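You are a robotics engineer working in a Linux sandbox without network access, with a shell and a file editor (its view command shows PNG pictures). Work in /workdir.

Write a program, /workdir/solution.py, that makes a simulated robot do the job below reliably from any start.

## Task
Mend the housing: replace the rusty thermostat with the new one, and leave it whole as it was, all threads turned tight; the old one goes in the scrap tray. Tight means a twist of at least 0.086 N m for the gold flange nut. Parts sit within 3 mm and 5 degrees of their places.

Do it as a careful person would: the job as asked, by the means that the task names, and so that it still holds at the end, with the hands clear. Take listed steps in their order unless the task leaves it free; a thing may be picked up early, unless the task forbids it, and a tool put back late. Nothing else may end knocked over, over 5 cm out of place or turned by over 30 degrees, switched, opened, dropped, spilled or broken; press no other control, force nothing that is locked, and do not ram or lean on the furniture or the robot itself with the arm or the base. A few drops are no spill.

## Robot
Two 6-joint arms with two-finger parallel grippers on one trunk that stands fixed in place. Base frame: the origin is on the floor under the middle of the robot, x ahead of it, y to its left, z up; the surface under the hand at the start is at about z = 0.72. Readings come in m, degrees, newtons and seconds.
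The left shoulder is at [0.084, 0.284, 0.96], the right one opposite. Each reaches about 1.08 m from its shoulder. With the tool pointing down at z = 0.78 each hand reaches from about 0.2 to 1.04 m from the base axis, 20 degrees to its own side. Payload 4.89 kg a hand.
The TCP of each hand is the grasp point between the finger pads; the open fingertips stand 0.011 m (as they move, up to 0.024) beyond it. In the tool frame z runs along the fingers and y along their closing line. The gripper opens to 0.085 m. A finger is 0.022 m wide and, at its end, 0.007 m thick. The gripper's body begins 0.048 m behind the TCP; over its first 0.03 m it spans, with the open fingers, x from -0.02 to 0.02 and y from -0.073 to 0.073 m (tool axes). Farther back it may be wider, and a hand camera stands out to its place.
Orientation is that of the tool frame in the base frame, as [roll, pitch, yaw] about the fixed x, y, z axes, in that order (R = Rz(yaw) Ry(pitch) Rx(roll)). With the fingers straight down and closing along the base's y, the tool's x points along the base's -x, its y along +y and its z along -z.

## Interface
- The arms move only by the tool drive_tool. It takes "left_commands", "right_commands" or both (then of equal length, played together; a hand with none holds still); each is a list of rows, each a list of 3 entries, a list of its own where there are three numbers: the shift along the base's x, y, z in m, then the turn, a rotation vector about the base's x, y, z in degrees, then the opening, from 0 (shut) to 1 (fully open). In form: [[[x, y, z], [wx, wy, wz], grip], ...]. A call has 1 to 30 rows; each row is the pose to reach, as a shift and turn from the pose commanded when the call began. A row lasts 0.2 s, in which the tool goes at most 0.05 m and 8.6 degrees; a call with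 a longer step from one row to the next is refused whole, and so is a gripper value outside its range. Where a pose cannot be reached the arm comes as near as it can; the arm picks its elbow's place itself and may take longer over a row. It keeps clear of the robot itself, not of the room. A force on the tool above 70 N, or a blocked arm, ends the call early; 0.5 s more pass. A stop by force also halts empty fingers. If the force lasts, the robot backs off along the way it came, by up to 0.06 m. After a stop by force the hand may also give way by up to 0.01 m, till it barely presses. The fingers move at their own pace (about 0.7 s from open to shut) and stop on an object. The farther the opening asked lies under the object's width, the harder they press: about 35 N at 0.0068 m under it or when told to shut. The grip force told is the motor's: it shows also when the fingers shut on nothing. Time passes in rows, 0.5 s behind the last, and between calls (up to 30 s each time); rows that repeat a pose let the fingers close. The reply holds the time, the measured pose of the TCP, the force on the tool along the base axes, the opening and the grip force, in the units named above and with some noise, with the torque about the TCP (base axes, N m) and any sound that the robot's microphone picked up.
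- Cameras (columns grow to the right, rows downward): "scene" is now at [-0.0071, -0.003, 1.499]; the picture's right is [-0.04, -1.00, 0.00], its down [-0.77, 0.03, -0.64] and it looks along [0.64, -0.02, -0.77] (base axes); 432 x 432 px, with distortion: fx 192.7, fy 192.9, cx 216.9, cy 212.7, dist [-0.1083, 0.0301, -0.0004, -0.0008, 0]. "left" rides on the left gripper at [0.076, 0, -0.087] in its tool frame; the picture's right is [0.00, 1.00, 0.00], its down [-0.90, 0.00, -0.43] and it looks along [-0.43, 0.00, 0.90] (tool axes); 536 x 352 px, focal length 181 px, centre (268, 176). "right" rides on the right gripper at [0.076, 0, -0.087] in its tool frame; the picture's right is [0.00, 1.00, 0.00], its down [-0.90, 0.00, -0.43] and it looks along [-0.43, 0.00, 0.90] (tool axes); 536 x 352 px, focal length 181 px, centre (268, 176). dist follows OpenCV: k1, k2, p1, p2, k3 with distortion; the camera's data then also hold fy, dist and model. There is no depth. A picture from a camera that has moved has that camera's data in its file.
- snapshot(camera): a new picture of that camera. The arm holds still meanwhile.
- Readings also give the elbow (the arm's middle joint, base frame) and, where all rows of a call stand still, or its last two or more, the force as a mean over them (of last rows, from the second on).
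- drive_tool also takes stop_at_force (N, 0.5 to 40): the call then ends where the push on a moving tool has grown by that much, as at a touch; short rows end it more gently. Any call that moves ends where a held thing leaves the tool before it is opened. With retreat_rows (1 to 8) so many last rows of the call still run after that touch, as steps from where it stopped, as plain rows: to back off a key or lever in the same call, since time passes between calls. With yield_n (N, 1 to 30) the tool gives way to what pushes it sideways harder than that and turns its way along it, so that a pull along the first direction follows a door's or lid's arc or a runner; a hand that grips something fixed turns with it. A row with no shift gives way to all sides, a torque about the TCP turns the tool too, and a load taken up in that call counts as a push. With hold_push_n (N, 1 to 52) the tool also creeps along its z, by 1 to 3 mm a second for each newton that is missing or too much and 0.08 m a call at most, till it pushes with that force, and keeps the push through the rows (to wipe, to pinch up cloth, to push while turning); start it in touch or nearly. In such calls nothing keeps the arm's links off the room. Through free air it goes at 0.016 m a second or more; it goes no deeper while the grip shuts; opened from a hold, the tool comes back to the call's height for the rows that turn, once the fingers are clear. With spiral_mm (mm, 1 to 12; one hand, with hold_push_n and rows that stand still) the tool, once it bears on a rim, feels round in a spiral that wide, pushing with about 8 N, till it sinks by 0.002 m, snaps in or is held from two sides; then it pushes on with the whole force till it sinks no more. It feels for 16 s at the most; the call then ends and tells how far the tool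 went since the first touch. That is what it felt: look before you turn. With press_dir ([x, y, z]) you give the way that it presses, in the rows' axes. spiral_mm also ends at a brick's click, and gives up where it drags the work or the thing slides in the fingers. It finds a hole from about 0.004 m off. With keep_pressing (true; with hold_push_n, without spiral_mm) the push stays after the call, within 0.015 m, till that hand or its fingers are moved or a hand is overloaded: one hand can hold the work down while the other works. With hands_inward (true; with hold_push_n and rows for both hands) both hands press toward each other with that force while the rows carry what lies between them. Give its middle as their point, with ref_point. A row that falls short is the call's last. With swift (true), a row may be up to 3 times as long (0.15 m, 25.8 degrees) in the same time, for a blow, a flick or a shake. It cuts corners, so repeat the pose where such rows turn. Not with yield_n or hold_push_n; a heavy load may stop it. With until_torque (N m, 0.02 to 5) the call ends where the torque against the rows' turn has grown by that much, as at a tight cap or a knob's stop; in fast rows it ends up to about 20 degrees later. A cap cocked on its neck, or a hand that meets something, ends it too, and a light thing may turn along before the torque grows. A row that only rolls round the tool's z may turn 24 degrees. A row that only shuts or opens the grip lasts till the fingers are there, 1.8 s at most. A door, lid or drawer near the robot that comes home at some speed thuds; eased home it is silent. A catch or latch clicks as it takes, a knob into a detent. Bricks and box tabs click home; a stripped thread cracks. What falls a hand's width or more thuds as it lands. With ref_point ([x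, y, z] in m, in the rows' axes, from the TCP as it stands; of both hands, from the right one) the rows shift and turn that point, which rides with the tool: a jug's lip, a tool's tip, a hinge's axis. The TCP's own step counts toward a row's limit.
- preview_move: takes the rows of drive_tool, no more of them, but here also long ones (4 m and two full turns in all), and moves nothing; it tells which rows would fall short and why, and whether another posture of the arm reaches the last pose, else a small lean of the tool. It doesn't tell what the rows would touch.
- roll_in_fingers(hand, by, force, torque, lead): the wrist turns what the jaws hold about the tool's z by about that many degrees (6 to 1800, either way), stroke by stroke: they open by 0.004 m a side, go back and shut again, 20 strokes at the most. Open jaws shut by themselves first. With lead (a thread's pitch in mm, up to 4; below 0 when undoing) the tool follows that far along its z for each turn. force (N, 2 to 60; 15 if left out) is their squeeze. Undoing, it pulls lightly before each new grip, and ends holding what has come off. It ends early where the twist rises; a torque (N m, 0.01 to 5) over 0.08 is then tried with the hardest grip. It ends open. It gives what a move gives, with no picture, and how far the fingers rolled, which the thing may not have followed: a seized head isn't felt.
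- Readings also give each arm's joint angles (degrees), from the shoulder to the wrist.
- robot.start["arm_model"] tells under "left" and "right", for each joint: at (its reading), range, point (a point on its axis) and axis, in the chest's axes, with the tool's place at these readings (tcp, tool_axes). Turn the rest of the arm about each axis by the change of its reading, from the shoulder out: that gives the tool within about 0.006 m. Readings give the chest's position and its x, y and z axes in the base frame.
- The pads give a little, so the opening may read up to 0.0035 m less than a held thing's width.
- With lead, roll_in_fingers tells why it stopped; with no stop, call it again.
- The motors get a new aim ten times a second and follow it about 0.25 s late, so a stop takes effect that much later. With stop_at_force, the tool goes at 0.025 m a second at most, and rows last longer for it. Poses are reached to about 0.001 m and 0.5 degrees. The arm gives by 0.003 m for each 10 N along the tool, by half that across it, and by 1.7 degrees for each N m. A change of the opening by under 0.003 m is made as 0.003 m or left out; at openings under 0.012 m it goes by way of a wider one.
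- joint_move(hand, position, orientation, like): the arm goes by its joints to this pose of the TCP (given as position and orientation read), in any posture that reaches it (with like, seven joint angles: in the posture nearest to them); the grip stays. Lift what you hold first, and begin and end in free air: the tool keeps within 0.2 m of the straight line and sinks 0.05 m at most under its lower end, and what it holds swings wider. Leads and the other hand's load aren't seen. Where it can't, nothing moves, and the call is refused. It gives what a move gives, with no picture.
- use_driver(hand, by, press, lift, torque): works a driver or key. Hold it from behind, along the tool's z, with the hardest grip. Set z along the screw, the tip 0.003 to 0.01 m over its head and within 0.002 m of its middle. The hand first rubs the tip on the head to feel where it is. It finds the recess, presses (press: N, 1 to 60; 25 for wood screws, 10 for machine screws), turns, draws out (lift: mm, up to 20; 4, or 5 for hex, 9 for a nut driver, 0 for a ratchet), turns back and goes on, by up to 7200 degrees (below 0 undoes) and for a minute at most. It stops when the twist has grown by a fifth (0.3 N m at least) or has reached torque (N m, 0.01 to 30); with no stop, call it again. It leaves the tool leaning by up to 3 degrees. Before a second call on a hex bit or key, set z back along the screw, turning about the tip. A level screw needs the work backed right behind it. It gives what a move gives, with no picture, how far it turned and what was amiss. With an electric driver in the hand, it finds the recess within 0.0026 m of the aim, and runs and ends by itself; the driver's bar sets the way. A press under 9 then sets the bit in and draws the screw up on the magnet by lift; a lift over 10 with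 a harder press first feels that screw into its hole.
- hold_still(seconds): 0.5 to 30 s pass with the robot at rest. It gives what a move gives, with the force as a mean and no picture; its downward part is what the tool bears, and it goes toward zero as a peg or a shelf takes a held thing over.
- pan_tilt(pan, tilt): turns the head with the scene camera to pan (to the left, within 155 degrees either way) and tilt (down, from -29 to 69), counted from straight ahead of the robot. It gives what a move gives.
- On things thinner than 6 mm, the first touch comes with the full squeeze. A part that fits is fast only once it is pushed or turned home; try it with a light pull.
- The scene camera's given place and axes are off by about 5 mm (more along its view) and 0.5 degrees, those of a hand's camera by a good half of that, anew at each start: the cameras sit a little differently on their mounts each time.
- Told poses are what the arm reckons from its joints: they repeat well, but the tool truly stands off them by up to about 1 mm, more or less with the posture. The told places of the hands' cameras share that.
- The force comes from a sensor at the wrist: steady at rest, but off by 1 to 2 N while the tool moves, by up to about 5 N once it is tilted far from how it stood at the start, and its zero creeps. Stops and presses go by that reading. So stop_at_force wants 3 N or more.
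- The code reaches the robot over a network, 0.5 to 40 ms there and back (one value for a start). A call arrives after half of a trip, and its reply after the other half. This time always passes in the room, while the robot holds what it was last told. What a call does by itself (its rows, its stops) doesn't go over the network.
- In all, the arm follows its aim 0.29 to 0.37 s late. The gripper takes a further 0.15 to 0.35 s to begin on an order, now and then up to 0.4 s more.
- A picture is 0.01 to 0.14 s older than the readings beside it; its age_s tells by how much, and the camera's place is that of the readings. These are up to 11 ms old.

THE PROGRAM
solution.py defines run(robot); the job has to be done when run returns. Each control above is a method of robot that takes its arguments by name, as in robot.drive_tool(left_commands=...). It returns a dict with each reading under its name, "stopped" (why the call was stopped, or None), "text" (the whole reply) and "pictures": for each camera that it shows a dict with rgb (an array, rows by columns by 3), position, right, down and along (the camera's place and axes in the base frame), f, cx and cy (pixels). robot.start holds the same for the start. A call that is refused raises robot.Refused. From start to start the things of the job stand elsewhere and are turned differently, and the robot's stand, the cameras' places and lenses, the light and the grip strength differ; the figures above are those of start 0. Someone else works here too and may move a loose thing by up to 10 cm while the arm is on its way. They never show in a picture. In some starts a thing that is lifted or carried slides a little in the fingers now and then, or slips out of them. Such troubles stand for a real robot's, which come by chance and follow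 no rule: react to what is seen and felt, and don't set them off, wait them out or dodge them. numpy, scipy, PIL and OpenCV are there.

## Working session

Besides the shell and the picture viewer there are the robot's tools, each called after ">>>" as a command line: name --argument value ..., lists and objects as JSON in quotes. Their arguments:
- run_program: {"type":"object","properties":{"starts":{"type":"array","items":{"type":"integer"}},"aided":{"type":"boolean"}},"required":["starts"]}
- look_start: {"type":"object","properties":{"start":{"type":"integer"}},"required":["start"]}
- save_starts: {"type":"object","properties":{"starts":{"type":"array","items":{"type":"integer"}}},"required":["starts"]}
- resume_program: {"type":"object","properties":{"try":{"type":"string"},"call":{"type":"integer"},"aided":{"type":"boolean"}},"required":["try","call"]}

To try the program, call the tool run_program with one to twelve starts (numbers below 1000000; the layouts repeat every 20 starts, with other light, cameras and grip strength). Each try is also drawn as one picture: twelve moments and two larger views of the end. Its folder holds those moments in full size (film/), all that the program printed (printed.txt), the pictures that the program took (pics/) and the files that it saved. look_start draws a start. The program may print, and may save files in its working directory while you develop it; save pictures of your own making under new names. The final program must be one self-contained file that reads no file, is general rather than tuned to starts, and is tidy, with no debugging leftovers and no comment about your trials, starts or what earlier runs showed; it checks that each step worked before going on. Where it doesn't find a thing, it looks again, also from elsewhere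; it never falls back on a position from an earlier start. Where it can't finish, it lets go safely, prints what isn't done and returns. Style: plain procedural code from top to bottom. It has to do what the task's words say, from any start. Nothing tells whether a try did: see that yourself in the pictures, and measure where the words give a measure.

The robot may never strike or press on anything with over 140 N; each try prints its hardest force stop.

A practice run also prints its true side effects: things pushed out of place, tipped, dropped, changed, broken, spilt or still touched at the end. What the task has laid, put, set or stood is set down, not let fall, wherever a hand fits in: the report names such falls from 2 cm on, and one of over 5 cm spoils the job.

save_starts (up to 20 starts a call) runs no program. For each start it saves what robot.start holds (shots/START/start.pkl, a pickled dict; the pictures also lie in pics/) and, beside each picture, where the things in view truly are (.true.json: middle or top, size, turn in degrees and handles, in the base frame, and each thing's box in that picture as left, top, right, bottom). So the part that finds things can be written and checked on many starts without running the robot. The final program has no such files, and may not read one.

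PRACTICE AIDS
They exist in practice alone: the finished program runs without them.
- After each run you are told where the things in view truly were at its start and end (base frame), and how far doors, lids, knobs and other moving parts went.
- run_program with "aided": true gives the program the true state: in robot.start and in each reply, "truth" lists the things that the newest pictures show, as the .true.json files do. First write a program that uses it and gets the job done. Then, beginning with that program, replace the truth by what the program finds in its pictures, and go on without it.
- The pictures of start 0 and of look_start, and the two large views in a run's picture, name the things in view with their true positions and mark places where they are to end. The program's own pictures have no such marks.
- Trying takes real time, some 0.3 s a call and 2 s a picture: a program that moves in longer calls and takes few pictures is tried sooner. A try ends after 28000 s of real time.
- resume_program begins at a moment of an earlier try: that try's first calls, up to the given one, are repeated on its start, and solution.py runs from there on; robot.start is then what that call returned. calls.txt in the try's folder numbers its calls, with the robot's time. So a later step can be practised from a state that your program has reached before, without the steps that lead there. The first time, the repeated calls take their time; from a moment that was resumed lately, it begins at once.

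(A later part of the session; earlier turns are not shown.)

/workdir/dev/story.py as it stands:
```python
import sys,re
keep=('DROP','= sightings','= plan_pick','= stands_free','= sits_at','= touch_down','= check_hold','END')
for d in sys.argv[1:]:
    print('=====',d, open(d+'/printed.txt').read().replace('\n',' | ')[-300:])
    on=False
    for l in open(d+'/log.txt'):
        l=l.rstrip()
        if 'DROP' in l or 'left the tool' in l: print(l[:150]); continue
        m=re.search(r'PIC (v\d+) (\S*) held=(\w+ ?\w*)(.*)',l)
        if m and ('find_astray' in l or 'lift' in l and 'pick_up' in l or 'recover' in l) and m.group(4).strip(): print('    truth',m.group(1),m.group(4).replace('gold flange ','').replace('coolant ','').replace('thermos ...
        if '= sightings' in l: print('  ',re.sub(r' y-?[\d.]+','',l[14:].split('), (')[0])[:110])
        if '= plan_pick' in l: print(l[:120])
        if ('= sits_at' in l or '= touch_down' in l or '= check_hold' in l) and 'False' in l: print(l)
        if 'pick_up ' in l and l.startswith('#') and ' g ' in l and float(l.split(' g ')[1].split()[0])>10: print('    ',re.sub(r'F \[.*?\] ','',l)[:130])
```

>>> run_program --starts '[45,46,47,48,49,50]' --aided true

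```text
start 45: the program ran to its end; ended at 1121 s after 434 calls; force stops 0; side effects: none; picture: runs/016_start45/film.png
truly, at the start (base frame, m): new thermostat middle [0.546, 0.08, 0.745], turned 113.0 degrees; coolant outlet middle [0.739, 0.077, 0.809], turned -135.0 degrees; gold flange nut middle [0.704, 0.042, 0.799], turned -135.0 degrees; scrap tray top [0.516, -0.149, 0.724], turned -139.0 degrees; scrap tray middle [0.516, -0.149, 0.735], turned -139.0 degrees; leaflet middle [0.865, -0.229, 0.853], turned -135.0 degrees; piston middle [0.762, 0.27, 0.733], turned 135.0 degrees
truly, at the end (base frame, m): coolant outlet middle [0.739, 0.077, 0.809], turned -135.0 degrees; gold flange nut middle [0.774, 0.112, 0.799], turned 32.0 degrees; gold flange nut middle [0.704, 0.042, 0.799], turned -93.0 degrees; rusty thermostat middle [0.517, -0.151, 0.749], turned -135.0 degrees; scrap tray top [0.516, -0.149, 0.724], turned -139.0 degrees; dust boot middle [0.841, 0.186, 0.728], turned 135.0 degrees; piston middle [0.762, 0.27, 0.733], turned 135.0 degrees; outer pad middle [0.903, 0.234, 0.728], turned -43.0 degrees; grease tub middle [0.955, 0.137, 0.732], turned -135.0 degrees; inner pad middle [0.815, 0.322, 0.728], turned -45.0 degrees; green box inner wall middle [0.943, 0.309, 0.721], turned to -0.0 degrees (shut 90.0, open 0.0); leaflet middle [0.865, -0.229, 0.853], turned -135.0 degrees; green box wall top middle [0.962, 0.328, 0.721], turned to -0.0 degrees (shut 90.0, open 0.0); green box front wall middle [0.981, 0.348, 0.721], turned to -0.0 degrees (shut 90.0, open 0.0); green box right front ear middle [1.069, 0.258, 0.721], turned to -0.0 degrees (shut 90.0, open 0.0); green box left front ear middle [0.891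, 0.435, 0.721], turned to -0.0 degrees (shut 90.0, open 0.0)
truly, parts that move: green box inner wall turns from 90 (shut) to 0 (open) degrees: -0 at the start, -0 to -0 on the way, -0 at the end; green box wall top turns from 90 (shut) to 0 (open) degrees: -0 at the start, -0 to -0 on the way, -0 at the end; green box left front ear turns from 90 (shut) to 0 (open) degrees: -0 at the start, -0 to -0 on the way, -0 at the end; green box front wall turns from 90 (shut) to 0 (open) degrees: -0 at the start, -0 to -0 on the way, -0 at the end; green box right front ear turns from 90 (shut) to 0 (open) degrees: -0 at the start, -0 to -0 on the way, -0 at the end
Looking for the new thermostat again.
Looking for the first nut again.
Looking for the second nut again.
The housing is mended.
t 1121.1 calls 434 pics 91

start 46: the program ran to its end; ended at 1082 s after 435 calls; force stops 0; side effects: none; picture: runs/016_start46/film.png
truly, at the start (base frame, m): new thermostat middle [0.51, 0.042, 0.745], turned -105.0 degrees; coolant outlet middle [0.668, 0.077, 0.809], turned -135.0 degrees; gold flange nut middle [0.704, 0.112, 0.799], turned -135.0 degrees; gold flange nut middle [0.633, 0.042, 0.799], turned -135.0 degrees; scrap tray top [0.459, -0.18, 0.724], turned -129.0 degrees; scrap tray middle [0.459, -0.18, 0.735], turned -129.0 degrees; leaflet middle [0.738, -0.238, 0.853], turned -151.0 degrees; piston middle [0.692, 0.27, 0.733], turned 135.0 degrees; inner pad middle [0.744, 0.322, 0.728], turned -45.0 degrees; dust boot middle [0.77, 0.186, 0.728], turned 135.0 degrees; green box left front ear middle [0.82, 0.435, 0.721], turned to -0.0 degrees (shut 90.0, open 0.0); outer pad middle [0.832, 0.234, 0.728], turned -43.0 degrees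; green box inner wall middle [0.872, 0.309, 0.721], turned to -0.0 degrees (shut 90.0, open 0.0); green box wall top middle [0.891, 0.328, 0.721], turned to -0.0 degrees (shut 90.0, open 0.0); green box front wall middle [0.91, 0.348, 0.721], turned to -0.0 degrees (shut 90.0, open 0.0)
truly, at the end (base frame, m): coolant outlet middle [0.668, 0.077, 0.809], turned -135.0 degrees; gold flange nut middle [0.704, 0.112, 0.799], turned -29.0 degrees; gold flange nut middle [0.633, 0.042, 0.799], turned 86.0 degrees; rusty thermostat middle [0.461, -0.181, 0.749], turned -139.0 degrees; scrap tray top [0.459, -0.18, 0.724], turned -129.0 degrees; dust boot middle [0.77, 0.186, 0.728], turned 135.0 degrees; piston middle [0.692, 0.27, 0.733], turned 135.0 degrees; outer pad middle [0.832, 0.234, 0.728], turned -43.0 degrees; grease tub middle [0.884, 0.137, 0.732], turned -135.0 degrees; inner pad middle [0.744, 0.322, 0.728], turned -45.0 degrees; green box inner wall middle [0.872, 0.309, 0.721], turned to -0.0 degrees (shut 90.0, open 0.0); leaflet middle [0.738, -0.238, 0.853], turned -151.0 degrees; green box wall top middle [0.891, 0.328, 0.721], turned to -0.0 degrees (shut 90.0, open 0.0); green box front wall middle [0.91, 0.348, 0.721], turned to -0.0 degrees (shut 90.0, open 0.0); green box right front ear middle [0.998, 0.258, 0.721], turned to -0.0 degrees (shut 90.0, open 0.0); green box left front ear middle [0.82, 0.435, 0.721], turned to -0.0 degrees (shut 90.0, open 0.0)
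truly, parts that move: green box left front ear turns from 90 (shut) to 0 (open) degrees: -0 at the start, -0 to -0 on the way, -0 at the end; green box inner wall turns from 90 (shut) to 0 (open) degrees: -0 at the start, -0 to -0 on the way, -0 at the end; green box wall top turns from 90 (shut) to 0 (open) degrees: -0 at the start, -0 to -0 on the way, -0 at the end; green box front wall turns from 90 (shut) to 0 (open) degrees: -0 at the start, -0 to -0 on the way, -0 at the end; green box right front ear turns from 90 (shut) to 0 (open) degrees: -0 at the start, -0 to -0 on the way, -0 at the end; green box left side turns from 90 (shut) to 0 (open) degrees: 0 at the start, 0 to 0 on the way, 0 at the end
Looking for the new thermostat again.
Looking for the new thermostat again.
Looking for the first nut again.
Looking for the second nut again.
The housing is mended.
t 1081.8 calls 435 pics 92

start 47: the program ran to its end; ended at 1049 s after 405 calls; force stops 0; side effects: none; picture: runs/016_start47/film.png
truly, at the start (base frame, m): new thermostat middle [0.612, 0.231, 0.745], turned 59.0 degrees; coolant outlet middle [0.668, 0.148, 0.809], turned -135.0 degrees; gold flange nut middle [0.633, 0.112, 0.799], turned -135.0 degrees; scrap tray top [0.492, -0.038, 0.724], turned -177.0 degrees; scrap tray middle [0.492, -0.038, 0.735], turned -177.0 degrees; leaflet middle [0.824, -0.064, 0.853], turned -134.0 degrees; piston middle [0.692, 0.341, 0.733], turned 135.0 degrees; inner pad middle [0.744, 0.393, 0.728], turned -45.0 degrees
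truly, at the end (base frame, m): coolant outlet middle [0.668, 0.148, 0.809], turned -135.0 degrees; gold flange nut middle [0.704, 0.183, 0.799], turned -152.0 degrees; gold flange nut middle [0.633, 0.112, 0.799], turned 26.0 degrees; rusty thermostat middle [0.492, -0.038, 0.749], turned -135.0 degrees; scrap tray top [0.492, -0.038, 0.724], turned -177.0 degrees; dust boot middle [0.77, 0.257, 0.728], turned 135.0 degrees; piston middle [0.692, 0.341, 0.733], turned 135.0 degrees; outer pad middle [0.832, 0.305, 0.728], turned -43.0 degrees; grease tub middle [0.884, 0.208, 0.732], turned -135.0 degrees; leaflet middle [0.824, -0.064, 0.853], turned -134.0 degrees; inner pad middle [0.744, 0.393, 0.728], turned -45.0 degrees; green box inner wall middle [0.872, 0.38, 0.721], turned to -0.0 degrees (shut 90.0, open 0.0); green box wall top middle [0.891, 0.399, 0.721], turned to -0.0 degrees (shut 90.0, open 0.0); scrap tray middle [0.492, -0.038, 0.735], turned -177.0 degrees; green box front wall middle [0.91, 0.418, 0.721], turned to -0.0 degrees (shut 90.0, open 0.0); green box right front ear middle [0.998, 0.328, 0.721], turned to -0.0 degrees (shut 90.0, open 0.0)
truly, parts that move: green box inner wall turns from 90 (shut) to 0 (open) degrees: -0 at the start, -0 to -0 on the way, -0 at the end; green box wall top turns from 90 (shut) to 0 (open) degrees: -0 at the start, -0 to -0 on the way, -0 at the end; green box front wall turns from 90 (shut) to 0 (open) degrees: -0 at the start, -0 to -0 on the way, -0 at the end; green box right front ear turns from 90 (shut) to 0 (open) degrees: -0 at the start, -0 to -0 on the way, -0 at the end; green box left front ear turns from 90 (shut) to 0 (open) degrees: -0 at the start, -0 to -0 on the way, -0 at the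 end; green box left side turns from 90 (shut) to 0 (open) degrees: 0 at the start, 0 to 0 on the way, 0 at the end
Looking for the new thermostat again.
Looking for the first nut again.
Looking for the second nut again.
The housing is mended.
t 1048.7 calls 405 pics 81

start 48: the program ran to its end; ended at 1187 s after 455 calls; force stops 0; side effects: none; picture: runs/016_start48/film.png
truly, at the start (base frame, m): new thermostat middle [0.606, -0.033, 0.745], turned -147.0 degrees; coolant outlet middle [0.668, 0.077, 0.809], turned -135.0 degrees; gold flange nut middle [0.704, 0.112, 0.799], turned -135.0 degrees; gold flange nut middle [0.633, 0.042, 0.799], turned -135.0 degrees; scrap tray top [0.429, -0.064, 0.724], turned -176.0 degrees; inner pad middle [0.744, 0.322, 0.728], turned -45.0 degrees; piston middle [0.692, 0.27, 0.733], turned 135.0 degrees; green box left front ear middle [0.82, 0.435, 0.721], turned to -0.0 degrees (shut 90.0, open 0.0); outer pad middle [0.832, 0.234, 0.728], turned -43.0 degrees; dust boot middle [0.77, 0.186, 0.728], turned 135.0 degrees; scrap tray middle [0.429, -0.064, 0.735], turned -176.0 degrees; green box inner wall middle [0.872, 0.309, 0.721], turned to -0.0 degrees (shut 90.0, open 0.0); green box wall top middle [0.891, 0.328, 0.721], turned to -0.0 degrees (shut 90.0, open 0.0); green box front wall middle [0.91, 0.348, 0.721], turned to -0.0 degrees (shut 90.0, open 0.0); leaflet middle [0.829, -0.251, 0.853], turned -133.0 degrees; green box left side middle [0.893, 0.508, 0.721], turned to 0.0 degrees (shut 90.0, open 0.0)
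truly, at the end (base frame, m): coolant outlet middle [0.668, 0.076, 0.809], turned -135.0 degrees; gold flange nut middle [0.704, 0.112, 0.799], turned 29.0 degrees; gold flange nut middle [0.633, 0.042, 0.799], turned 26.0 degrees; rusty thermostat middle [0.428, -0.064, 0.749], turned -135.0 degrees; scrap tray top [0.429, -0.064, 0.724], turned -176.0 degrees; dust boot middle [0.77, 0.186, 0.728], turned 135.0 degrees; piston middle [0.692, 0.27, 0.733], turned 135.0 degrees; outer pad middle [0.832, 0.234, 0.728], turned -43.0 degrees; grease tub middle [0.884, 0.137, 0.732], turned -135.0 degrees; inner pad middle [0.744, 0.322, 0.728], turned -45.0 degrees; green box inner wall middle [0.872, 0.309, 0.721], turned to -0.0 degrees (shut 90.0, open 0.0); green box wall top middle [0.891, 0.328, 0.721], turned to -0.0 degrees (shut 90.0, open 0.0); green box front wall middle [0.91, 0.348, 0.721], turned to -0.0 degrees (shut 90.0, open 0.0); leaflet middle [0.829, -0.251, 0.853], turned -133.0 degrees; scrap tray middle [0.429, -0.064, 0.735], turned -176.0 degrees; green box right front ear middle [0.998, 0.258, 0.721], turned to -0.0 degrees (shut 90.0, open 0.0)
truly, parts that move: green box left front ear turns from 90 (shut) to 0 (open) degrees: -0 at the start, -0 to -0 on the way, -0 at the end; green box inner wall turns from 90 (shut) to 0 (open) degrees: -0 at the start, -0 to -0 on the way, -0 at the end; green box wall top turns from 90 (shut) to 0 (open) degrees: -0 at the start, -0 to -0 on the way, -0 at the end; green box front wall turns from 90 (shut) to 0 (open) degrees: -0 at the start, -0 to -0 on the way, -0 at the end; green box left side turns from 90 (shut) to 0 (open) degrees: 0 at the start, 0 to 0 on the way, 0 at the end; green box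 right front ear turns from 90 (shut) to 0 (open) degrees: -0 at the start, -0 to -0 on the way, -0 at the end
Looking for the new thermostat again.
Looking for the new thermostat again.
Looking for the first nut again.
Looking for the second nut again.
The housing is mended.
t 1187.2 calls 455 pics 102

start 49: the program ran to its end; ended at 990 s after 402 calls; force stops 0; side effects: none; picture: runs/016_start49/film.png
truly, at the start (base frame, m): new thermostat middle [0.581, -0.012, 0.745], turned -62.0 degrees; coolant outlet middle [0.704, 0.112, 0.809], turned -135.0 degrees; gold flange nut middle [0.739, 0.148, 0.799], turned -135.0 degrees; gold flange nut middle [0.668, 0.077, 0.799], turned -135.0 degrees; scrap tray top [0.467, -0.102, 0.724], turned -145.0 degrees; leaflet middle [0.8, -0.076, 0.853], turned -128.0 degrees; piston middle [0.727, 0.305, 0.733], turned 135.0 degrees; inner pad middle [0.779, 0.358, 0.728], turned -45.0 degrees; green box left front ear middle [0.856, 0.47, 0.721], turned to -0.0 degrees (shut 90.0, open 0.0); scrap tray middle [0.467, -0.102, 0.735], turned -145.0 degrees; dust boot middle [0.805, 0.221, 0.728], turned 135.0 degrees; outer pad middle [0.868, 0.269, 0.728], turned -43.0 degrees; green box inner wall middle [0.907, 0.345, 0.721], turned to -0.0 degrees (shut 90.0, open 0.0); green box wall top middle [0.926, 0.364, 0.721], turned to -0.0 degrees (shut 90.0, open 0.0)
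truly, at the end (base frame, m): coolant outlet middle [0.704, 0.113, 0.809], turned -135.0 degrees; gold flange nut middle [0.739, 0.148, 0.799], turned 31.0 degrees; gold flange nut middle [0.668, 0.077, 0.799], turned 149.0 degrees; rusty thermostat middle [0.467, -0.104, 0.749], turned -135.0 degrees; scrap tray top [0.467, -0.103, 0.724], turned -145.0 degrees; dust boot middle [0.805, 0.221, 0.728], turned 135.0 degrees; leaflet middle [0.8, -0.076, 0.853], turned -128.0 degrees; piston middle [0.727, 0.305, 0.733], turned 135.0 degrees; outer pad middle [0.868, 0.269, 0.728], turned -43.0 degrees; grease tub middle [0.919, 0.173, 0.732], turned -135.0 degrees; inner pad middle [0.779, 0.358, 0.728], turned -45.0 degrees; green box inner wall middle [0.907, 0.345, 0.721], turned to -0.0 degrees (shut 90.0, open 0.0); green box wall top middle [0.926, 0.364, 0.721], turned to -0.0 degrees (shut 90.0, open 0.0); green box front wall middle [0.946, 0.383, 0.721], turned to -0.0 degrees (shut 90.0, open 0.0); green box right front ear middle [1.033, 0.293, 0.721], turned to -0.0 degrees (shut 90.0, open 0.0); green box left front ear middle [0.856, 0.47, 0.721], turned to -0.0 degrees (shut 90.0, open 0.0)
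truly, parts that move: green box left front ear turns from 90 (shut) to 0 (open) degrees: -0 at the start, -0 to -0 on the way, -0 at the end; green box inner wall turns from 90 (shut) to 0 (open) degrees: -0 at the start, -0 to -0 on the way, -0 at the end; green box wall top turns from 90 (shut) to 0 (open) degrees: -0 at the start, -0 to -0 on the way, -0 at the end; green box front wall turns from 90 (shut) to 0 (open) degrees: -0 at the start, -0 to -0 on the way, -0 at the end; green box right front ear turns from 90 (shut) to 0 (open) degrees: -0 at the start, -0 to -0 on the way, -0 at the end
Looking for the new thermostat again.
Looking for the first nut again.
Looking for the second nut again.
The housing is mended.
t 990.2 calls 402 pics 81

start 50: the program ran to its end; ended at 3602 s after 1060 calls; force stops 0; side effects: ts nut0 on the floor; pad grease was pushed out of place; picture: runs/016_start50/film.png
truly, at the start (base frame, m): new thermostat middle [0.543, 0.139, 0.745], turned 21.0 degrees; coolant outlet middle [0.633, 0.042, 0.809], turned -135.0 degrees; gold flange nut middle [0.668, 0.077, 0.799], turned -135.0 degrees; gold flange nut middle [0.598, 0.006, 0.799], turned -135.0 degrees; scrap tray top [0.431, -0.133, 0.724], turned -24.0 degrees; piston middle [0.656, 0.235, 0.733], turned 135.0 degrees; inner pad middle [0.708, 0.287, 0.728], turned -45.0 degrees; dust boot middle [0.735, 0.151, 0.728], turned 135.0 degrees; outer pad middle [0.797, 0.199, 0.728], turned -43.0 degrees; green box inner wall middle [0.837, 0.274, 0.721], turned to -0.0 degrees (shut 90.0, open 0.0); green box left front ear middle [0.785, 0.4, 0.721], turned to -0.0 degrees (shut 90.0, open 0.0); green box wall top middle [0.856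, 0.293, 0.721], turned to -0.0 degrees (shut 90.0, open 0.0); grease tub middle [0.849, 0.102, 0.732], turned -135.0 degrees; leaflet middle [0.769, -0.165, 0.853], turned -135.0 degrees; scrap tray middle [0.431, -0.133, 0.735], turned -24.0 degrees; green box front wall middle [0.875, 0.312, 0.721], turned to -0.0 degrees (shut 90.0, open 0.0)
truly, at the end (base frame, m): coolant outlet middle [0.633, 0.042, 0.809], turned -135.0 degrees; gold flange nut middle [0.598, 0.006, 0.799], turned 28.0 degrees; rusty thermostat middle [0.427, -0.143, 0.749], turned -134.0 degrees; scrap tray top [0.426, -0.144, 0.724], turned -23.0 degrees; grease tub middle [0.892, 0.071, 0.732], turned -164.0 degrees; outer pad middle [0.797, 0.199, 0.728], turned -43.0 degrees; dust boot middle [0.735, 0.151, 0.728], turned 135.0 degrees; green box right front ear middle [0.963, 0.222, 0.721], turned to -0.0 degrees (shut 90.0, open 0.0); green box inner wall middle [0.837, 0.274, 0.721], turned to -0.0 degrees (shut 90.0, open 0.0); leaflet middle [0.769, -0.165, 0.853], turned -135.0 degrees; green box wall top middle [0.856, 0.293, 0.721], turned to -0.0 degrees (shut 90.0, open 0.0); green box front wall middle [0.875, 0.312, 0.721], turned to -0.0 degrees (shut 90.0, open 0.0); inner pad middle [0.708, 0.287, 0.728], turned -45.0 degrees; piston middle [0.656, 0.235, 0.733], turned 135.0 degrees; leaflet middle [1.187, 0.145, 0.853], turned -135.0 degrees; green box right side middle [1.035, 0.295, 0.721], turned to 0.0 degrees (shut 90.0, open 0.0)
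truly, parts that move: green box inner wall turns from 90 (shut) to 0 (open) degrees: -0 at the start, -0 to -0 on the way, -0 at the end; green box left front ear turns from 90 (shut) to 0 (open) degrees: -0 at the start, -0 to -0 on the way, -0 at the end; green box wall top turns from 90 (shut) to 0 (open) degrees: -0 at the start, -0 to -0 on the way, -0 at the end; green box front wall turns from 90 (shut) to 0 (open) degrees: -0 at the start, -0 to -0 on the way, -0 at the end; green box left side turns from 90 (shut) to 0 (open) degrees: 0 at the start, 0 to 0 on the way, 0 at the end; green box right front ear turns from 90 (shut) to 0 (open) degrees: -0 at the start, -0 to -0 on the way, -0 at the end; green box right side turns from 90 (shut) to 0 (open) degrees: 0 at the start, 0 to 0 on the way, 0 at the end
Looking for the new thermostat again.
Looking for the first nut again.
Looking for the first nut again.
Looking for the second nut again.
Looking for the second nut again.
Looking for the second nut again.
Looking for the second nut again.
Looking for the second nut again.
Looking for the second nut again.
Looking for the second nut again.
Stopped: the hand could not get to [0.891 0.082 0.982]. Not done: turn the second nut tight.
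t 3601.7 calls 1060 pics 381
```

```bash
cd /workdir && python3 dev/story.py runs/016_start4[5-9] | cut -c1-190 | grep -v "^     #" | head -120
```

```text
===== runs/016_start45 Looking for the new thermostat again. | Looking for the first nut again. | Looking for the second nut again. | The housing is mended. | t 1121.1 calls 434 pics 91 | 
   DROP new thermostat at [-0.193   0.0025  0.1242]
    truth v019  ts [0.538, 0.108, 0.745] y141 t0 z0.720
    new thermostat ((1.725, [0.537  0.1102 0.7189] t3.7 az-76
    new thermostat ((1.617, [0.5374 0.1085 0.7202] t0.0 az0
   DROP first nut at [-0.1359 -0.0637  0.103 ]
    truth v040  flange nut [0.605, 0.082, 0.725] y60 t180 z0.720
    first nut ((1.305, [0.6048 0.0821 0.724 ] t0.0 az0
    first nut ((1.390, [0.6048 0.0821 0.732 ] t180.0 az146
   = plan_pick first nut [0.5967 0.0781 0.7473] y-153.6 t40.0 az-154
    truth v048  nut [0.605, 0.082, 0.854] y59 t180 z0.848
    truth v049  flange nut [0.606, 0.064, 0.728] y135 t103 z0.718
    first nut ((1.174, [0.6018 0.0681 0.7296] t102.5 az-46
    first nut ((1.187, [0.6021 0.0676 0.7297] t99.1 az-45
   = plan_pick first nut [0.6112 0.0585 0.7475] y-44.8 t40.0 az-45
    truth v058  nut [0.606, 0.064, 0.855] y141 t102 z0.845
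    truth v059  flange nut [0.607, 0.071, 0.725] y-52 t0 z0.720
    first nut ((1.107, [0.6066 0.0712 0.7215] t0.0 az0
    first nut ((1.344, [0.6065 0.0708 0.721 ] t0.0 az166
   DROP second nut at [-0.1314 -0.1317  0.1049]
    truth v072  flange nut [0.672, -0.043, 0.727] y-29 t96 z0.716
    second nut ((1.112, [ 0.67   -0.0481  0.7256] t72.8 az64
    second nut ((1.315, [ 0.6749 -0.0386  0.729 ] t95.5 az-122
   = plan_pick second nut [ 0.6681 -0.0496  0.7468] y-121.6 t40.0 az-122
    truth v080  nut [0.672, -0.043, 0.855] y-28 t96 z0.844
    truth v081  flange nut [0.607, 0.061, 0.725] y22 t0 z0.720
    second nut ((1.126, [0.6068 0.0618 0.722 ] t3.6 az-90
    second nut ((1.394, [0.6069 0.0609 0.721 ] t0.5 az-172
===== runs/016_start46 Looking for the new thermostat again. | Looking for the new thermostat again. | Looking for the first nut again. | Looking for the second nut again. | The housing is m
   DROP new thermostat at [-0.1578 -0.0353  0.1461]
    truth v019  ts [0.488, 0.071, 0.743] y-150 t69 z0.701
    new thermostat ((1.301, [0.4962 0.0487 0.733 ] t69.0 az110
    new thermostat ((1.298, [0.4963 0.048  0.7343] t69.6 az109
   = plan_pick new thermostat [0.4854 0.0795 0.7538] y109.0 t30.0 az109
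#153 t355.6 handle>recover>pick_up>lift>lift [0.4849, 0.0791, 0.8681] y109.2 lean30 F [-0.7, 0.4, -1.5] Tz 0.0 w 0.0291 g 1.6 STOP stopped in row 12 (
    truth v027  ts [0.468, 0.086, 0.745] y-130 t0 z0.720
    new thermostat ((1.655, [0.4684 0.0854 0.7193] t0.0 az-7
    new thermostat ((1.572, [0.4684 0.0854 0.7193] t0.0 az0
   DROP first nut at [-0.1106 -0.1078  0.0961]
    truth v051  flange nut [0.638, -0.028, 0.727] y122 t96 z0.716
    first nut ((1.071, [ 0.6335 -0.0244  0.7289] t97.1 az-44
    first nut ((1.204, [ 0.6432 -0.0257  0.7287] t94.6 az-150
   = plan_pick first nut [ 0.632  -0.0322  0.7466] y30.2 t40.0 az-150
    truth v059  nut [0.638, -0.029, 0.856] y120 t96 z0.844
    truth v060  flange nut [0.602, 0.21, 0.725] y110 t0 z0.720
    first nut ((1.249, [0.6026 0.2093 0.7203] t0.0 az0
    first nut ((1.494, [0.6028 0.2095 0.7208] t0.5 az60
   DROP second nut at [-0.1878  0.044   0.0865]
    truth v073  flange nut [0.451, 0.092, 0.728] y41 t103 z0.718
    second nut ((1.169, [0.4555 0.0959 0.7306] t105.3 az-137
    second nut ((1.257, [0.4555 0.0954 0.7296] t99.2 az-140
   = plan_pick second nut [0.4456 0.087  0.7474] y-139.9 t40.0 az-140
    truth v081  nut [0.451, 0.092, 0.855] y15 t103 z0.845
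    truth v082  flange nut [0.601, 0.21, 0.725] y-18 t0 z0.720
    second nut ((1.173, [0.6013 0.2093 0.7198] t3.6 az90
    second nut ((1.434, [0.6013 0.2106 0.7208] t1.2 az-56
===== runs/016_start47 Looking for the new thermostat again. | Looking for the first nut again. | Looking for the second nut again. | The housing is mended. | t 1048.7 calls 405 pics 81 | 
   DROP new thermostat at [-0.0561  0.0825  0.1321]
    truth v019  ts [0.629, 0.255, 0.745] y-44 t0 z0.720
    new thermostat ((1.652, [0.629  0.2558 0.719 ] t3.2 az-93
    new thermostat ((1.542, [0.629  0.2543 0.719 ] t0.0 az0
   DROP first nut at [-0.1276 -0.0771  0.0931]
    truth v040  flange nut [0.596, 0.119, 0.731] y87 t0 z0.726
    first nut ((1.309, [0.5957 0.1183 0.7264] t0.0 az0
    first nut ((1.392, [0.5952 0.1185 0.7265] t0.0 az94
   = plan_pick first nut [0.5928 0.1185 0.7536] y0.0 t10.0 az180
    truth v048  nut [0.595, 0.119, 0.851] y89 t1 z0.846
    truth v049  flange nut [0.585, 0.299, 0.725] y44 t0 z0.720
    first nut ((1.145, [0.584  0.2991 0.7184] t0.0 az0
    first nut ((1.491, [0.5844 0.2991 0.7205] t0.0 az0
   DROP second nut at [-0.1321  0.1116  0.0875]
    truth v062  flange nut [0.577, 0.31, 0.727] y166 t96 z0.716
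    second nut ((1.091, [0.5817 0.3087 0.7247] t67.8 az167
    second nut ((1.202, [0.5781 0.3153 0.7289] t94.3 az-101
   = plan_pick second nut [0.5756 0.3025 0.7467] y-101.2 t40.0 az-101
    truth v070  nut [0.577, 0.31, 0.855] y165 t96 z0.844
    truth v071  flange nut [0.58, 0.301, 0.725] y-112 t0 z0.720
    second nut ((1.131, [0.5789 0.2997 0.719 ] t3.6 az90
    second nut ((1.457, [0.5793 0.3006 0.7205] t0.0 az146
===== runs/016_start48 Looking for the new thermostat again. | Looking for the new thermostat again. | Looking for the first nut again. | Looking for the second nut again. | The housing is m
    new thermostat ((1.665, [ 0.5836 -0.1201  0.7204] t0.0 az79
    new thermostat ((1.676, [ 0.5836 -0.1201  0.7204] t0.0 az0
   = plan_pick new thermostat [ 0.5836 -0.1201  0.7874] y0.0 t0.0 az0
    truth v028  new ts [0.583, -0.12, 0.845] y-144 t0 z0.820
    truth v029  ts [0.448, 0.097, 0.745] y171 t0 z0.720
    new thermostat ((1.750, [0.4482 0.0966 0.7192] t0.5 az135
    new thermostat ((1.594, [0.4485 0.0967 0.7216] t0.0 az0
   DROP new thermostat at [-0.2195  0.0194  0.1214]
    truth v040  ts [0.478, 0.115, 0.745] y-118 t0 z0.720
    new thermostat ((1.706, [0.4778 0.1153 0.7192] t0.0 az0
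    new thermostat ((1.581, [0.4783 0.1153 0.7204] t0.0 az0
   DROP first nut at [-0.1389 -0.0044  0.0906]
    truth v061  flange nut [0.497, 0.137, 0.725] y58 t0 z0.720
    first nut ((1.182, [0.4971 0.1371 0.7202] t0.0 az0
    first nut ((1.452, [0.4971 0.1366 0.7222] t0.0 az0
   DROP second nut at [-0.131  -0.0687  0.0832]
    truth v073  flange nut [0.499, 0.044, 0.725] y58 t180 z0.720
    second nut ((1.324, [0.4993 0.0442 0.7242] t0.0 az0
    second nut ((1.411, [0.4993 0.0442 0.7327] t180.0 az90
   = plan_pick second nut [0.4993 0.0532 0.7481] y90.0 t40.0 az90
    truth v081  nut [0.499, 0.044, 0.854] y59 t179 z0.848
    truth v082  flange nut [0.539, -0.056, 0.728] y169 t93 z0.716
    second nut ((1.142, [ 0.5403 -0.0499  0.7288] t95.9 az-104
    second nut ((1.351, [ 0.5411 -0.0506  0.7295] t93.4 az-108
   = plan_pick second nut [ 0.537  -0.0629  0.7474] y71.6 t40.0 az-108
    truth v091  nut [0.539, -0.056, 0.855] y168 t92 z0.843
    truth v092  flange nut [0.541, -0.052, 0.725] y38 t0 z0.720
    second nut ((1.237, [ 0.5409 -0.0516  0.7212] t0.0 az0
    second nut ((1.425, [ 0.5407 -0.0518  0.7217] t0.0 az-53
===== runs/016_start49 Looking for the new thermostat again. | Looking for the first nut again. | Looking for the second nut again. | The housing is mended. | t 990.2 calls 402 pics 81 | 
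   DROP new thermostat at [-0.1225 -0.125   0.1267]
    truth v019  ts [0.554, -0.038, 0.745] y-168 t0 z0.720
    new thermostat ((1.757, [ 0.5533 -0.0397  0.719 ] t0.0 az0
    new thermostat ((1.626, [ 0.5533 -0.0397  0.719 ] t0.0 az0
   DROP first nut at [-0.1398 -0.0052  0.0928]
    truth v040  flange nut [0.59, 0.065, 0.725] y35 t180 z0.720
    first nut ((1.248, [0.5894 0.0642 0.7234] t0.0 az0
    first nut ((1.520, [0.5894 0.0642 0.7315] t180.0 az-45
   = plan_pick first nut [0.5917 0.0555 0.7468] y104.9 t40.0 az-75
    truth v048  nut [0.59, 0.066, 0.855] y36 t179 z0.849
```

```bash
cd /workdir && python3 dev/story.py runs/016_start50 | cut -c1-170 | head -130
```

```text
===== runs/016_start50 g for the second nut again. | Looking for the second nut again. | Looking for the second nut again. | Looking for the second nut again. | Looking f
   DROP new thermostat at [-0.0896  0.0965  0.1435]
    truth v019  ts [0.527, 0.07, 0.743] y-14 t69 z0.707
    new thermostat ((0.997, [0.534  0.0917 0.7325] t68.6 az-106
    new thermostat ((1.064, [0.5346 0.0929 0.7339] t71.6 az-106
   = plan_pick new thermostat [0.5273 0.0673 0.7536] y-105.9 t10.0 az74
     #151 t358.5 handle>recover>pick_up [0.5279, 0.068, 0.7562] y-105.9 lean10 Tz 0.01 w 0.0511 g 22.9
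    truth v027  new ts [0.528, 0.07, 0.874] y-13 t68 z0.837; outlet [0.468, 0.055, 0.749] y-135 t0 z0.720
    truth v028  ts [0.519, 0.133, 0.743] y45 t69 z0.709
    new thermostat ((1.244, [0.5016 0.1496 0.7338] t71.4 az-44
    new thermostat ((1.200, [0.5011 0.1488 0.7351] t71.6 az-43
   = plan_pick new thermostat [0.5256 0.1257 0.7536] y-43.4 t30.0 az-43
     #181 t449.9 handle>recover>pick_up [0.527, 0.1258, 0.7571] y-43.7 lean30 Tz 0.02 w 0.0515 g 22.0
    truth v037  new ts [0.518, 0.134, 0.878] y45 t69 z0.844; outlet [0.471, 0.062, 0.749] y-136 t0 z0.720
    truth v038  ts [0.49, 0.159, 0.745] y43 t0 z0.720
    new thermostat ((1.768, [0.49   0.1585 0.7192] t0.0 az0
    new thermostat ((1.610, [0.49   0.1581 0.7192] t0.0 az0
   DROP first nut at [-0.1275 -0.0846  0.0935]
    truth v060  flange nut [0.448, -0.059, 0.727] y108 t96 z0.716
    first nut ((1.132, [ 0.4498 -0.0639  0.728 ] t87.9 az109
    first nut ((1.256, [ 0.4424 -0.061   0.7282] t90.1 az19
   = plan_pick first nut [ 0.4528 -0.0574  0.747 ] y19.5 t30.0 az19
     #286 t694.9 handle>recover>pick_up [0.4528, -0.0572, 0.7736] y19.4 lean30 Tz 0.08 w 0.0 g 18.5
    truth v068  ts [0.431, -0.134, 0.749] y-135 t0 z0.724; scrap tray [0.43, -0.135, 0.735] y-23 t0 z0.720
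    first nut ((1.191, [ 0.4426 -0.061   0.7276] t95.2 az21
    first nut ((1.296, [ 0.4427 -0.0615  0.7288] t96.3 az21
   = plan_pick first nut [ 0.4548 -0.0568  0.7465] y21.3 t40.0 az21
     #309 t761.1 handle>recover>pick_up [0.4549, -0.0564, 0.7466] y21.1 lean40 Tz 0.07 w 0.0156 g 22.5
    truth v076  nut [0.448, -0.059, 0.856] y107 t96 z0.845; rusty ts [0.427, -0.143, 0.749] y-134 t0 z0.724; scrap tray [0.426, -0.144, 0.735] y-23 t0 z0.720
    truth v077  flange nut [0.484, 0.151, 0.725] y67 t0 z0.720
    first nut ((1.230, [0.4839 0.1506 0.7202] t0.0 az0
    first nut ((1.483, [0.4839 0.151  0.7207] t1.2 az-93
   DROP second nut at [-0.0831  0.1681  0.0914]
    second nut ((0.688, [0.5564 0.2557 0.7273] t96.8 az52
    second nut ((0.723, [0.558  0.2679 0.7217] t95.5 az-43
    second nut ((0.526, [0.5955 0.2306 0.7158] t0.0 az0
    second nut ((0.214, [ 0.604  -0.0088  0.7372] t96.3 az-52
    second nut ((0.721, [0.5627 0.2633 0.7261] t105.4 az-133
    second nut ((0.353, [0.6944 0.0214 0.7184] t103.0 az139
    second nut ((0.760, [0.8091 0.0163 0.7264] t103.0 az138
    second nut ((0.719, [0.6064 0.0164 0.7899] t116.0 az-107
    second nut ((0.387, [0.6133 0.0175 0.7299] t103.0 az-38
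    second nut ((0.676, [0.8475 0.1059 0.7413] t105.0 az129
    second nut ((0.882, [0.8367 0.1124 0.7419] t89.3 az-36
    second nut ((0.791, [0.8092 0.0158 0.7248] t96.0 az139
    second nut ()
    second nut ((0.570, [0.6128 0.2003 0.7175] t92.6 az41
   = plan_pick second nut [0.8399 0.11   0.7584] y-36.2 t0.0 az0
     #521 t1484.1 handle>recover>pick_up [0.8402, 0.1097, 0.7686] y-36.3  Tz 0.0 w 0.0 g 18.1
    second nut ((0.888, [0.8476 0.1076 0.7411] t91.4 az144
    second nut ((0.871, [0.8363 0.1125 0.7421] t91.1 az-35
    second nut ((0.843, [0.8467 0.1077 0.741 ] t84.0 az142
    second nut ((0.706, [0.5625 0.2622 0.7273] t102.9 az-136
    second nut ((0.728, [0.5576 0.2682 0.7213] t96.3 az-42
    second nut ((0.777, [0.8082 0.0153 0.7274] t103.3 az137
    second nut ((0.574, [0.7097 0.1069 0.7249] t103.0 az45
    second nut ((0.643, [0.6059 0.0175 0.7892] t114.1 az-99
    second nut ((0.354, [0.6226 0.0126 0.729 ] t93.1 az-157
    second nut ((0.679, [0.8478 0.1068 0.7409] t105.5 az135
    second nut ((0.810, [0.8092 0.0159 0.7242] t96.0 az139
    second nut ()
    second nut ((0.508, [0.7202 0.1146 0.7268] t103.0 az-124
   = plan_pick second nut [0.8396 0.1102 0.7585] y-35.5 t0.0 az0
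     #636 t1934.5 handle>recover>pick_up [0.8397, 0.1098, 0.7686] y-35.5  Tz 0.0 w 0.0 g 18.4
    second nut ((0.890, [0.8368 0.1129 0.7412] t87.2 az-40
    second nut ((0.877, [0.8451 0.1057 0.7409] t89.3 az144
    second nut ((0.778, [0.8624 0.0906 0.7418] t88.3 az142
    second nut ((0.711, [0.5623 0.2633 0.7266] t105.2 az-133
    second nut ((0.713, [0.5577 0.268  0.7224] t97.0 az-46
    second nut ((0.721, [0.8086 0.0274 0.7282] t107.2 az-124
    second nut ((0.337, [0.6902 0.0183 0.7339] t103.5 az-44
    second nut ((0.647, [0.6057 0.0165 0.7902] t114.1 az-102
    second nut ((0.335, [0.6231 0.0136 0.7268] t103.0 az-162
    second nut ((0.692, [0.8476 0.1061 0.7411] t103.2 az131
    second nut ((0.492, [0.7197 0.1154 0.7263] t103.0 az-130
    second nut ((0.513, [0.6131 0.2014 0.7217] t96.0 az46
   = plan_pick second nut [0.8347 0.1134 0.7589] y-36.2 t40.0 az144
#743 t2345.4 handle>recover>pick_up [0.8348, 0.113, 0.7625] y-36.4 lean40 F [2.0, 0.5, 0.7] Tz -0.12 w 0.0 g 18.0 STOP stopped in row 1 (left hand): t
    second nut ((0.852, [0.8495 0.1059 0.7407] t86.8 az-38
    second nut ((0.833, [0.8593 0.0993 0.7396] t91.0 az135
    second nut ((0.814, [0.8088 0.0156 0.7229] t96.3 az138
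    second nut ((0.699, [0.5588 0.2579 0.7244] t103.1 az64
    second nut ((0.725, [0.5577 0.2683 0.7212] t95.5 az-43
    second nut ((0.765, [0.8081 0.0157 0.7283] t103.3 az137
    second nut ((0.344, [0.695  0.0221 0.7165] t103.3 az137
    second nut ((0.468, [0.6414 0.066  0.7287] t96.2 az2
    second nut ((0.717, [0.8583 0.0974 0.7422] t103.5 az124
    second nut ((0.603, [0.6125 0.2003 0.7178] t94.7 az43
   = plan_pick second nut [0.8501 0.1085 0.7576] y-44.9 t40.0 az135
     #834 t2712.7 handle>recover>pick_up [0.8516, 0.1081, 0.7683] y-44.5 lean40 Tz -0.17 w 0.0 g 18.5
    second nut ((0.824, [0.8678 0.0943 0.7416] t91.1 az132
    second nut ((0.822, [0.8628 0.1033 0.7373] t80.5 az-66
    second nut ((0.814, [0.8095 0.0159 0.7223] t96.8 az139
    second nut ((0.704, [0.5623 0.2627 0.7273] t108.0 az-134
    second nut ((0.720, [0.5577 0.2682 0.7211] t94.6 az-40
    second nut ((0.783, [0.809  0.0162 0.7278] t102.4 az137
    second nut ((0.336, [0.6912 0.0206 0.7313] t103.0 az-50
    second nut ((0.632, [0.6059 0.0147 0.7909] t117.0 az-112
    second nut ((0.406, [0.6227 0.0155 0.7232] t96.0 az-161
    second nut ((0.739, [0.868  0.0927 0.7403] t104.3 az122
    second nut ((0.525, [0.6127 0.2025 0.7218] t95.9 az46
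   = plan_pick second nut [0.8616 0.1061 0.7563] y-65.7 t30.0 az114
     #934 t3111.8 handle>recover>pick_up [0.8618, 0.1068, 0.7627] y-65.5 lean31 Tz -0.03 w 0.0 g 18.7
    second nut ((0.823, [0.874  0.0932 0.7391] t79.3 az-70
    second nut ((0.841, [0.8737 0.0935 0.7401] t85.4 az-70
    second nut ((0.788, [0.8095 0.0155 0.7202] t95.6 az143
    second nut ((0.702, [0.563  0.2626 0.7264] t102.9 az-136
    second nut ((0.743, [0.558  0.268  0.7211] t94.7 az-43
    second nut ((0.800, [0.8089 0.0159 0.7268] t101.1 az139
    second nut ((0.589, [0.7078 0.1084 0.7259] t102.7 az46
    second nut ((0.349, [0.6927 0.0213 0.7297] t95.0 az-48
    second nut ((0.475, [0.6428 0.0668 0.7298] t96.0 az-1
    second nut ((0.665, [0.7204 0.0962 0.7253] t103.0 az46
    second nut ((0.512, [0.7111 0.1059 0.7227] t94.9 az52
    second nut ((0.514, [0.6499 0.1886 0.7243] t102.8 az-131
   = plan_pick second nut [0.8735 0.0943 0.759 ] y-70.3 t20.0 az110
     #1044 t3553.1 handle>recover>pick_up [0.8735, 0.0945, 0.7666] y-70.4 lean20 Tz 0.0 w 0.0 g 12.9
    second nut ((0.814, [0.8909 0.0875 0.7388] t86.5 az-93
```

```bash
cd /workdir && cat > dev/g3.py <<'E'
import glob,re,collections
res=collections.defaultdict(list)
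for d in sorted(glob.glob('runs/01[56]_start*')):
    last=None
    for l in open(d+'/log.txt'):
        m=re.match(r'   = sightings (\w+ ?\w*) \(\(([\d.-]+), (\[.*?\]).*? t([\d.]+)',l)
        if m: last=(m.group(1),float(m.group(2)),float(m.group(4)))
        if ('= plan_pick' in l or '= stands_free' in l) and last:
            res[last[0].replace('first ','').replace('second ','')].append((last[1],round(last[2]),d[-2:])); last=None
for k,v in res.items(): print(k,sorted(v))
E
python3 dev/g3.py; sed -n 1,60p dev/f5.py; cat dev/cases.py | head -40
```

```text
nut [(0.508, 103, '50'), (0.513, 96, '50'), (0.514, 103, '50'), (0.525, 96, '50'), (0.57, 93, '50'), (0.603, 95, '50'), (1.139, 0, '40'), (1.187, 99, '45'), (1.202, 94, '47'), (1.204, 95, '46'), (1.256, 90, '50'), (1.257, 99, '46'), (1.296, 96, '50'), (1.3, 96, '49'), (1.315, 96, '45'), (1.344, 0, '45'), (1.351, 93, '48'), (1.39, 0, '43'), (1.39, 180, '45'), (1.392, 0, '47'), (1.394, 0, '45'), (1.396, 0, '43'), (1.402, 0, '40'), (1.406, 0, '40'), (1.41, 1, '41'), (1.411, 180, '48'), (1.418, 0, '41'), (1.421, 0, '41'), (1.425, 0, '48'), (1.426, 0, '40'), (1.428, 1, '39'), (1.429, 0, '40'), (1.433, 0, '43'), (1.434, 0, '40'), (1.434, 1, '46'), (1.437, 0, '41'), (1.446, 0, '41'), (1.452, 0, '48'), (1.457, 0, '47'), (1.458, 0, '43'), (1.478, 0, '44'), (1.483, 1, '41'), (1.483, 1, '50'), (1.491, 0, '47'), (1.494, 0, '42'), (1.494, 0, '46'), (1.505, 4, '39'), (1.52, 180, '49'), (1.532, 0, '42'), (1.54, 0, '49'), (1.56, 0, '49')]
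old thermostat [(1.308, 70, '41'), (1.382, 71, '42'), (1.803, 4, '40'), (1.854, 4, '41'), (1.898, 0, '44')]
outlet [(1.182, 108, '41'), (1.191, 0, '42'), (1.365, 0, '40'), (1.383, 0, '42'), (1.408, 1, '44'), (1.416, 2, '41'), (1.42, 0, '41')]
new thermostat [(1.064, 72, '50'), (1.2, 72, '50'), (1.298, 70, '46'), (1.469, 0, '42'), (1.542, 0, '47'), (1.572, 0, '46'), (1.581, 0, '48'), (1.594, 0, '48'), (1.602, 2, '43'), (1.61, 0, '50'), (1.616, 0, '41'), (1.617, 0, '45'), (1.623, 0, '44'), (1.626, 0, '49'), (1.626, 2, '43'), (1.627, 1, '43'), (1.661, 0, '42'), (1.667, 0, '42'), (1.676, 0, '48'), (1.788, 2, '43')]
from f4 import *
ims=[]
for i,c in enumerate(cases()):
    vs=setup(c,'far'); kind=kind_of(c['name']); around=np.array(vs[0]['r']['left_position'])
    sp=likely_spots(c['name'],vs,around,0.3)
    rank=[k for k,s in enumerate(sp) if np.linalg.norm(s-c['centre'])<kind['size']*0.9]
    print(i,c['name'],len(sp),rank,end=' | ')
    if not rank or rank[0]>1:
        grid=plan_grid(c['centre'],0.15,kind['size']/6,c['centre'][2]); m=plan(vs,PAINTS[c['name']][0][0],grid)
        g=lambda a:cv2.resize(np.repeat((np.clip(a,0,1)*255).astype(np.uint8)[...,None],3,2),(300,300))
        ims+=[g(m),g(patchiness(m,kind['size']/6,kind['size'])*2)]+[crop(v,c['centre'],30,300) for v in vs[:3]]
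if ims: tile(ims,5)
from common import *
import re
def cases(pattern='runs/013_*'):
    out=[]
    for d in sorted(glob.glob(pattern)):
        L=open(d+'/log.txt').read().split('\n')
        for k,l in enumerate(L):
            m=re.match(r'\s+LIES (\w+ ?\w*) \[(.*?)\] tilt (\d+) yaw (\S+) from',l)
            if not m: continue
            pick=lambda ls:[d+'/'+re.search(r'PIC (v\d+)',x).group(1)+'.pkl' for x in ls if ' PIC ' in x]
            far,near=pick(L[:k])[-4:],pick(L[k:])[:4]
            r=load(far[-1])[1]; H=r['state']['housing']
            c=place(H,np.array(m.group(2).split(),float))
            out.append(dict(run=d[-7:],name=m.group(1).strip(),centre=c,rel=np.array(m.group(2).split(),float),tilt=int(m.group(3)),yaw=float(m.group(4)),far=far,near=near))
    return out
def crop(v,c,half,size=160):
    q=np.round(project(v,c)).astype(int); pad=cv2.copyMakeBorder(v['rgb'],400,400,400,400,cv2.BORDER_CONSTANT); q=np.clip(q,-200,700)
    im=pad[400+q[1]-half:400+q[1]+half,400+q[0]-half:400+q[0]+half]
    return cv2.resize((255*(im/255.)**0.7).astype(np.uint8),(size,size),interpolation=cv2.INTER_CUBIC)
if __name__=='__main__':
    C=cases(); ims=[]
    sel=[c for c in C if c['tilt']>20 and 'nut' not in c['name']]+[c for c in C if c['tilt']>20 and 'nut' in c['name']][:5]
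    for c in sel:
        print(c['run'],c['name'],c['tilt'],c['yaw'])
        for f in c['near']: ims.append(crop(restore(f),c['centre'],{'nut':16,'outlet':70,'thermostat':42}[c['name'].split()[-1]],190))
    tile(ims,8)
```

```bash
cd /workdir && cat dev/f4.py; sed -i 's/^/ /;s/^ //' dev/f4.py
```

```text
from cases import *
def setup(c,which):
    vs=[with_detail(restore(f)) for f in c[which]]
    state['felt wrong']=set(); P={}
    T={}
    for v in vs:
        for t in v['r']['truth']:
            if 'centre' in t: T[(t['name'],tuple(np.round(t['centre'],2)))]=t
    k=0
    for t in T.values():
        if np.linalg.norm(t['centre']-c['centre'])<0.004: continue
        n={'gold flange nut':'nut','coolant outlet':'outlet','rusty thermostat':'old thermostat','new thermostat':'new thermostat'}.get(t['name'])
        if n:
            k+=1; n='%d %s'%(k,n); P[n]=(np.array(t['centre'])-{'nut':.0055,'outlet':.029,'thermostat':.0255}[n.split()[-1]]*UP,np.eye(3))
    state['places']=P
    return vs
def one(a):
    i,c,which=a; vs=setup(c,which); kind=kind_of(c['name']); t=time.time()
    around=np.array(vs[0]['r']['left_position'])
    res=sightings(c['name'],vs,around,0.3 if which=='far' else 1.5*kind['size'])
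    o=[]
    for s,p in res:
        m=place(p,kind['middle']*UP); d=np.linalg.norm(m-c['centre'])*1000
        o.append('%.2f/t%.0f/%s'%(s,tilt_of(p[1]),'ok' if d<kind['size']*600 else str(np.round((m-on_housing())@state['housing'][1]*1000).astype(int)).replace(' ',',').replace(',,',',').replace(',,',',')))
    return '%2d %s t%d far%.0f | '%(i,c['name'],c['tilt'],1000*gap(around,c['centre']))+' '.join(o[:4])+' %.0fs'%(time.time()-t)
if __name__=='__main__':
    from multiprocessing import Pool
    cv2.setNumThreads(1)
    J=[(i,c,sys.argv[1]) for i,c in enumerate(cases()) if len(sys.argv)<3 or sys.argv[2] in c['name']]
    with Pool(2) as p:
        for l in p.imap(one,J): print(l,flush=True)
```

```bash
cd /workdir/dev && cd .. && PYTHONPATH=dev timeout 560 python3 dev/f4.py near | cut -c1-120
```

```text
Traceback (most recent call last):
  File "/workdir/dev/f4.py", line 1, in <module>
    from cases import *
  File "/workdir/dev/cases.py", line 1, in <module>
    from common import *
  File "/workdir/dev/common.py", line 2, in <module>
    exec(open('/workdir/dev/p1_head.py').read()); exec(open('/workdir/dev/p2_see.py').read())
    ~~~~^^^^^^^^^^^^^^^^^^^^^^^^^^^^^^^^^^^^^^^^
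  File "<string>", line 7, in <module>
ModuleNotFoundError: No module named 'cv2'
```

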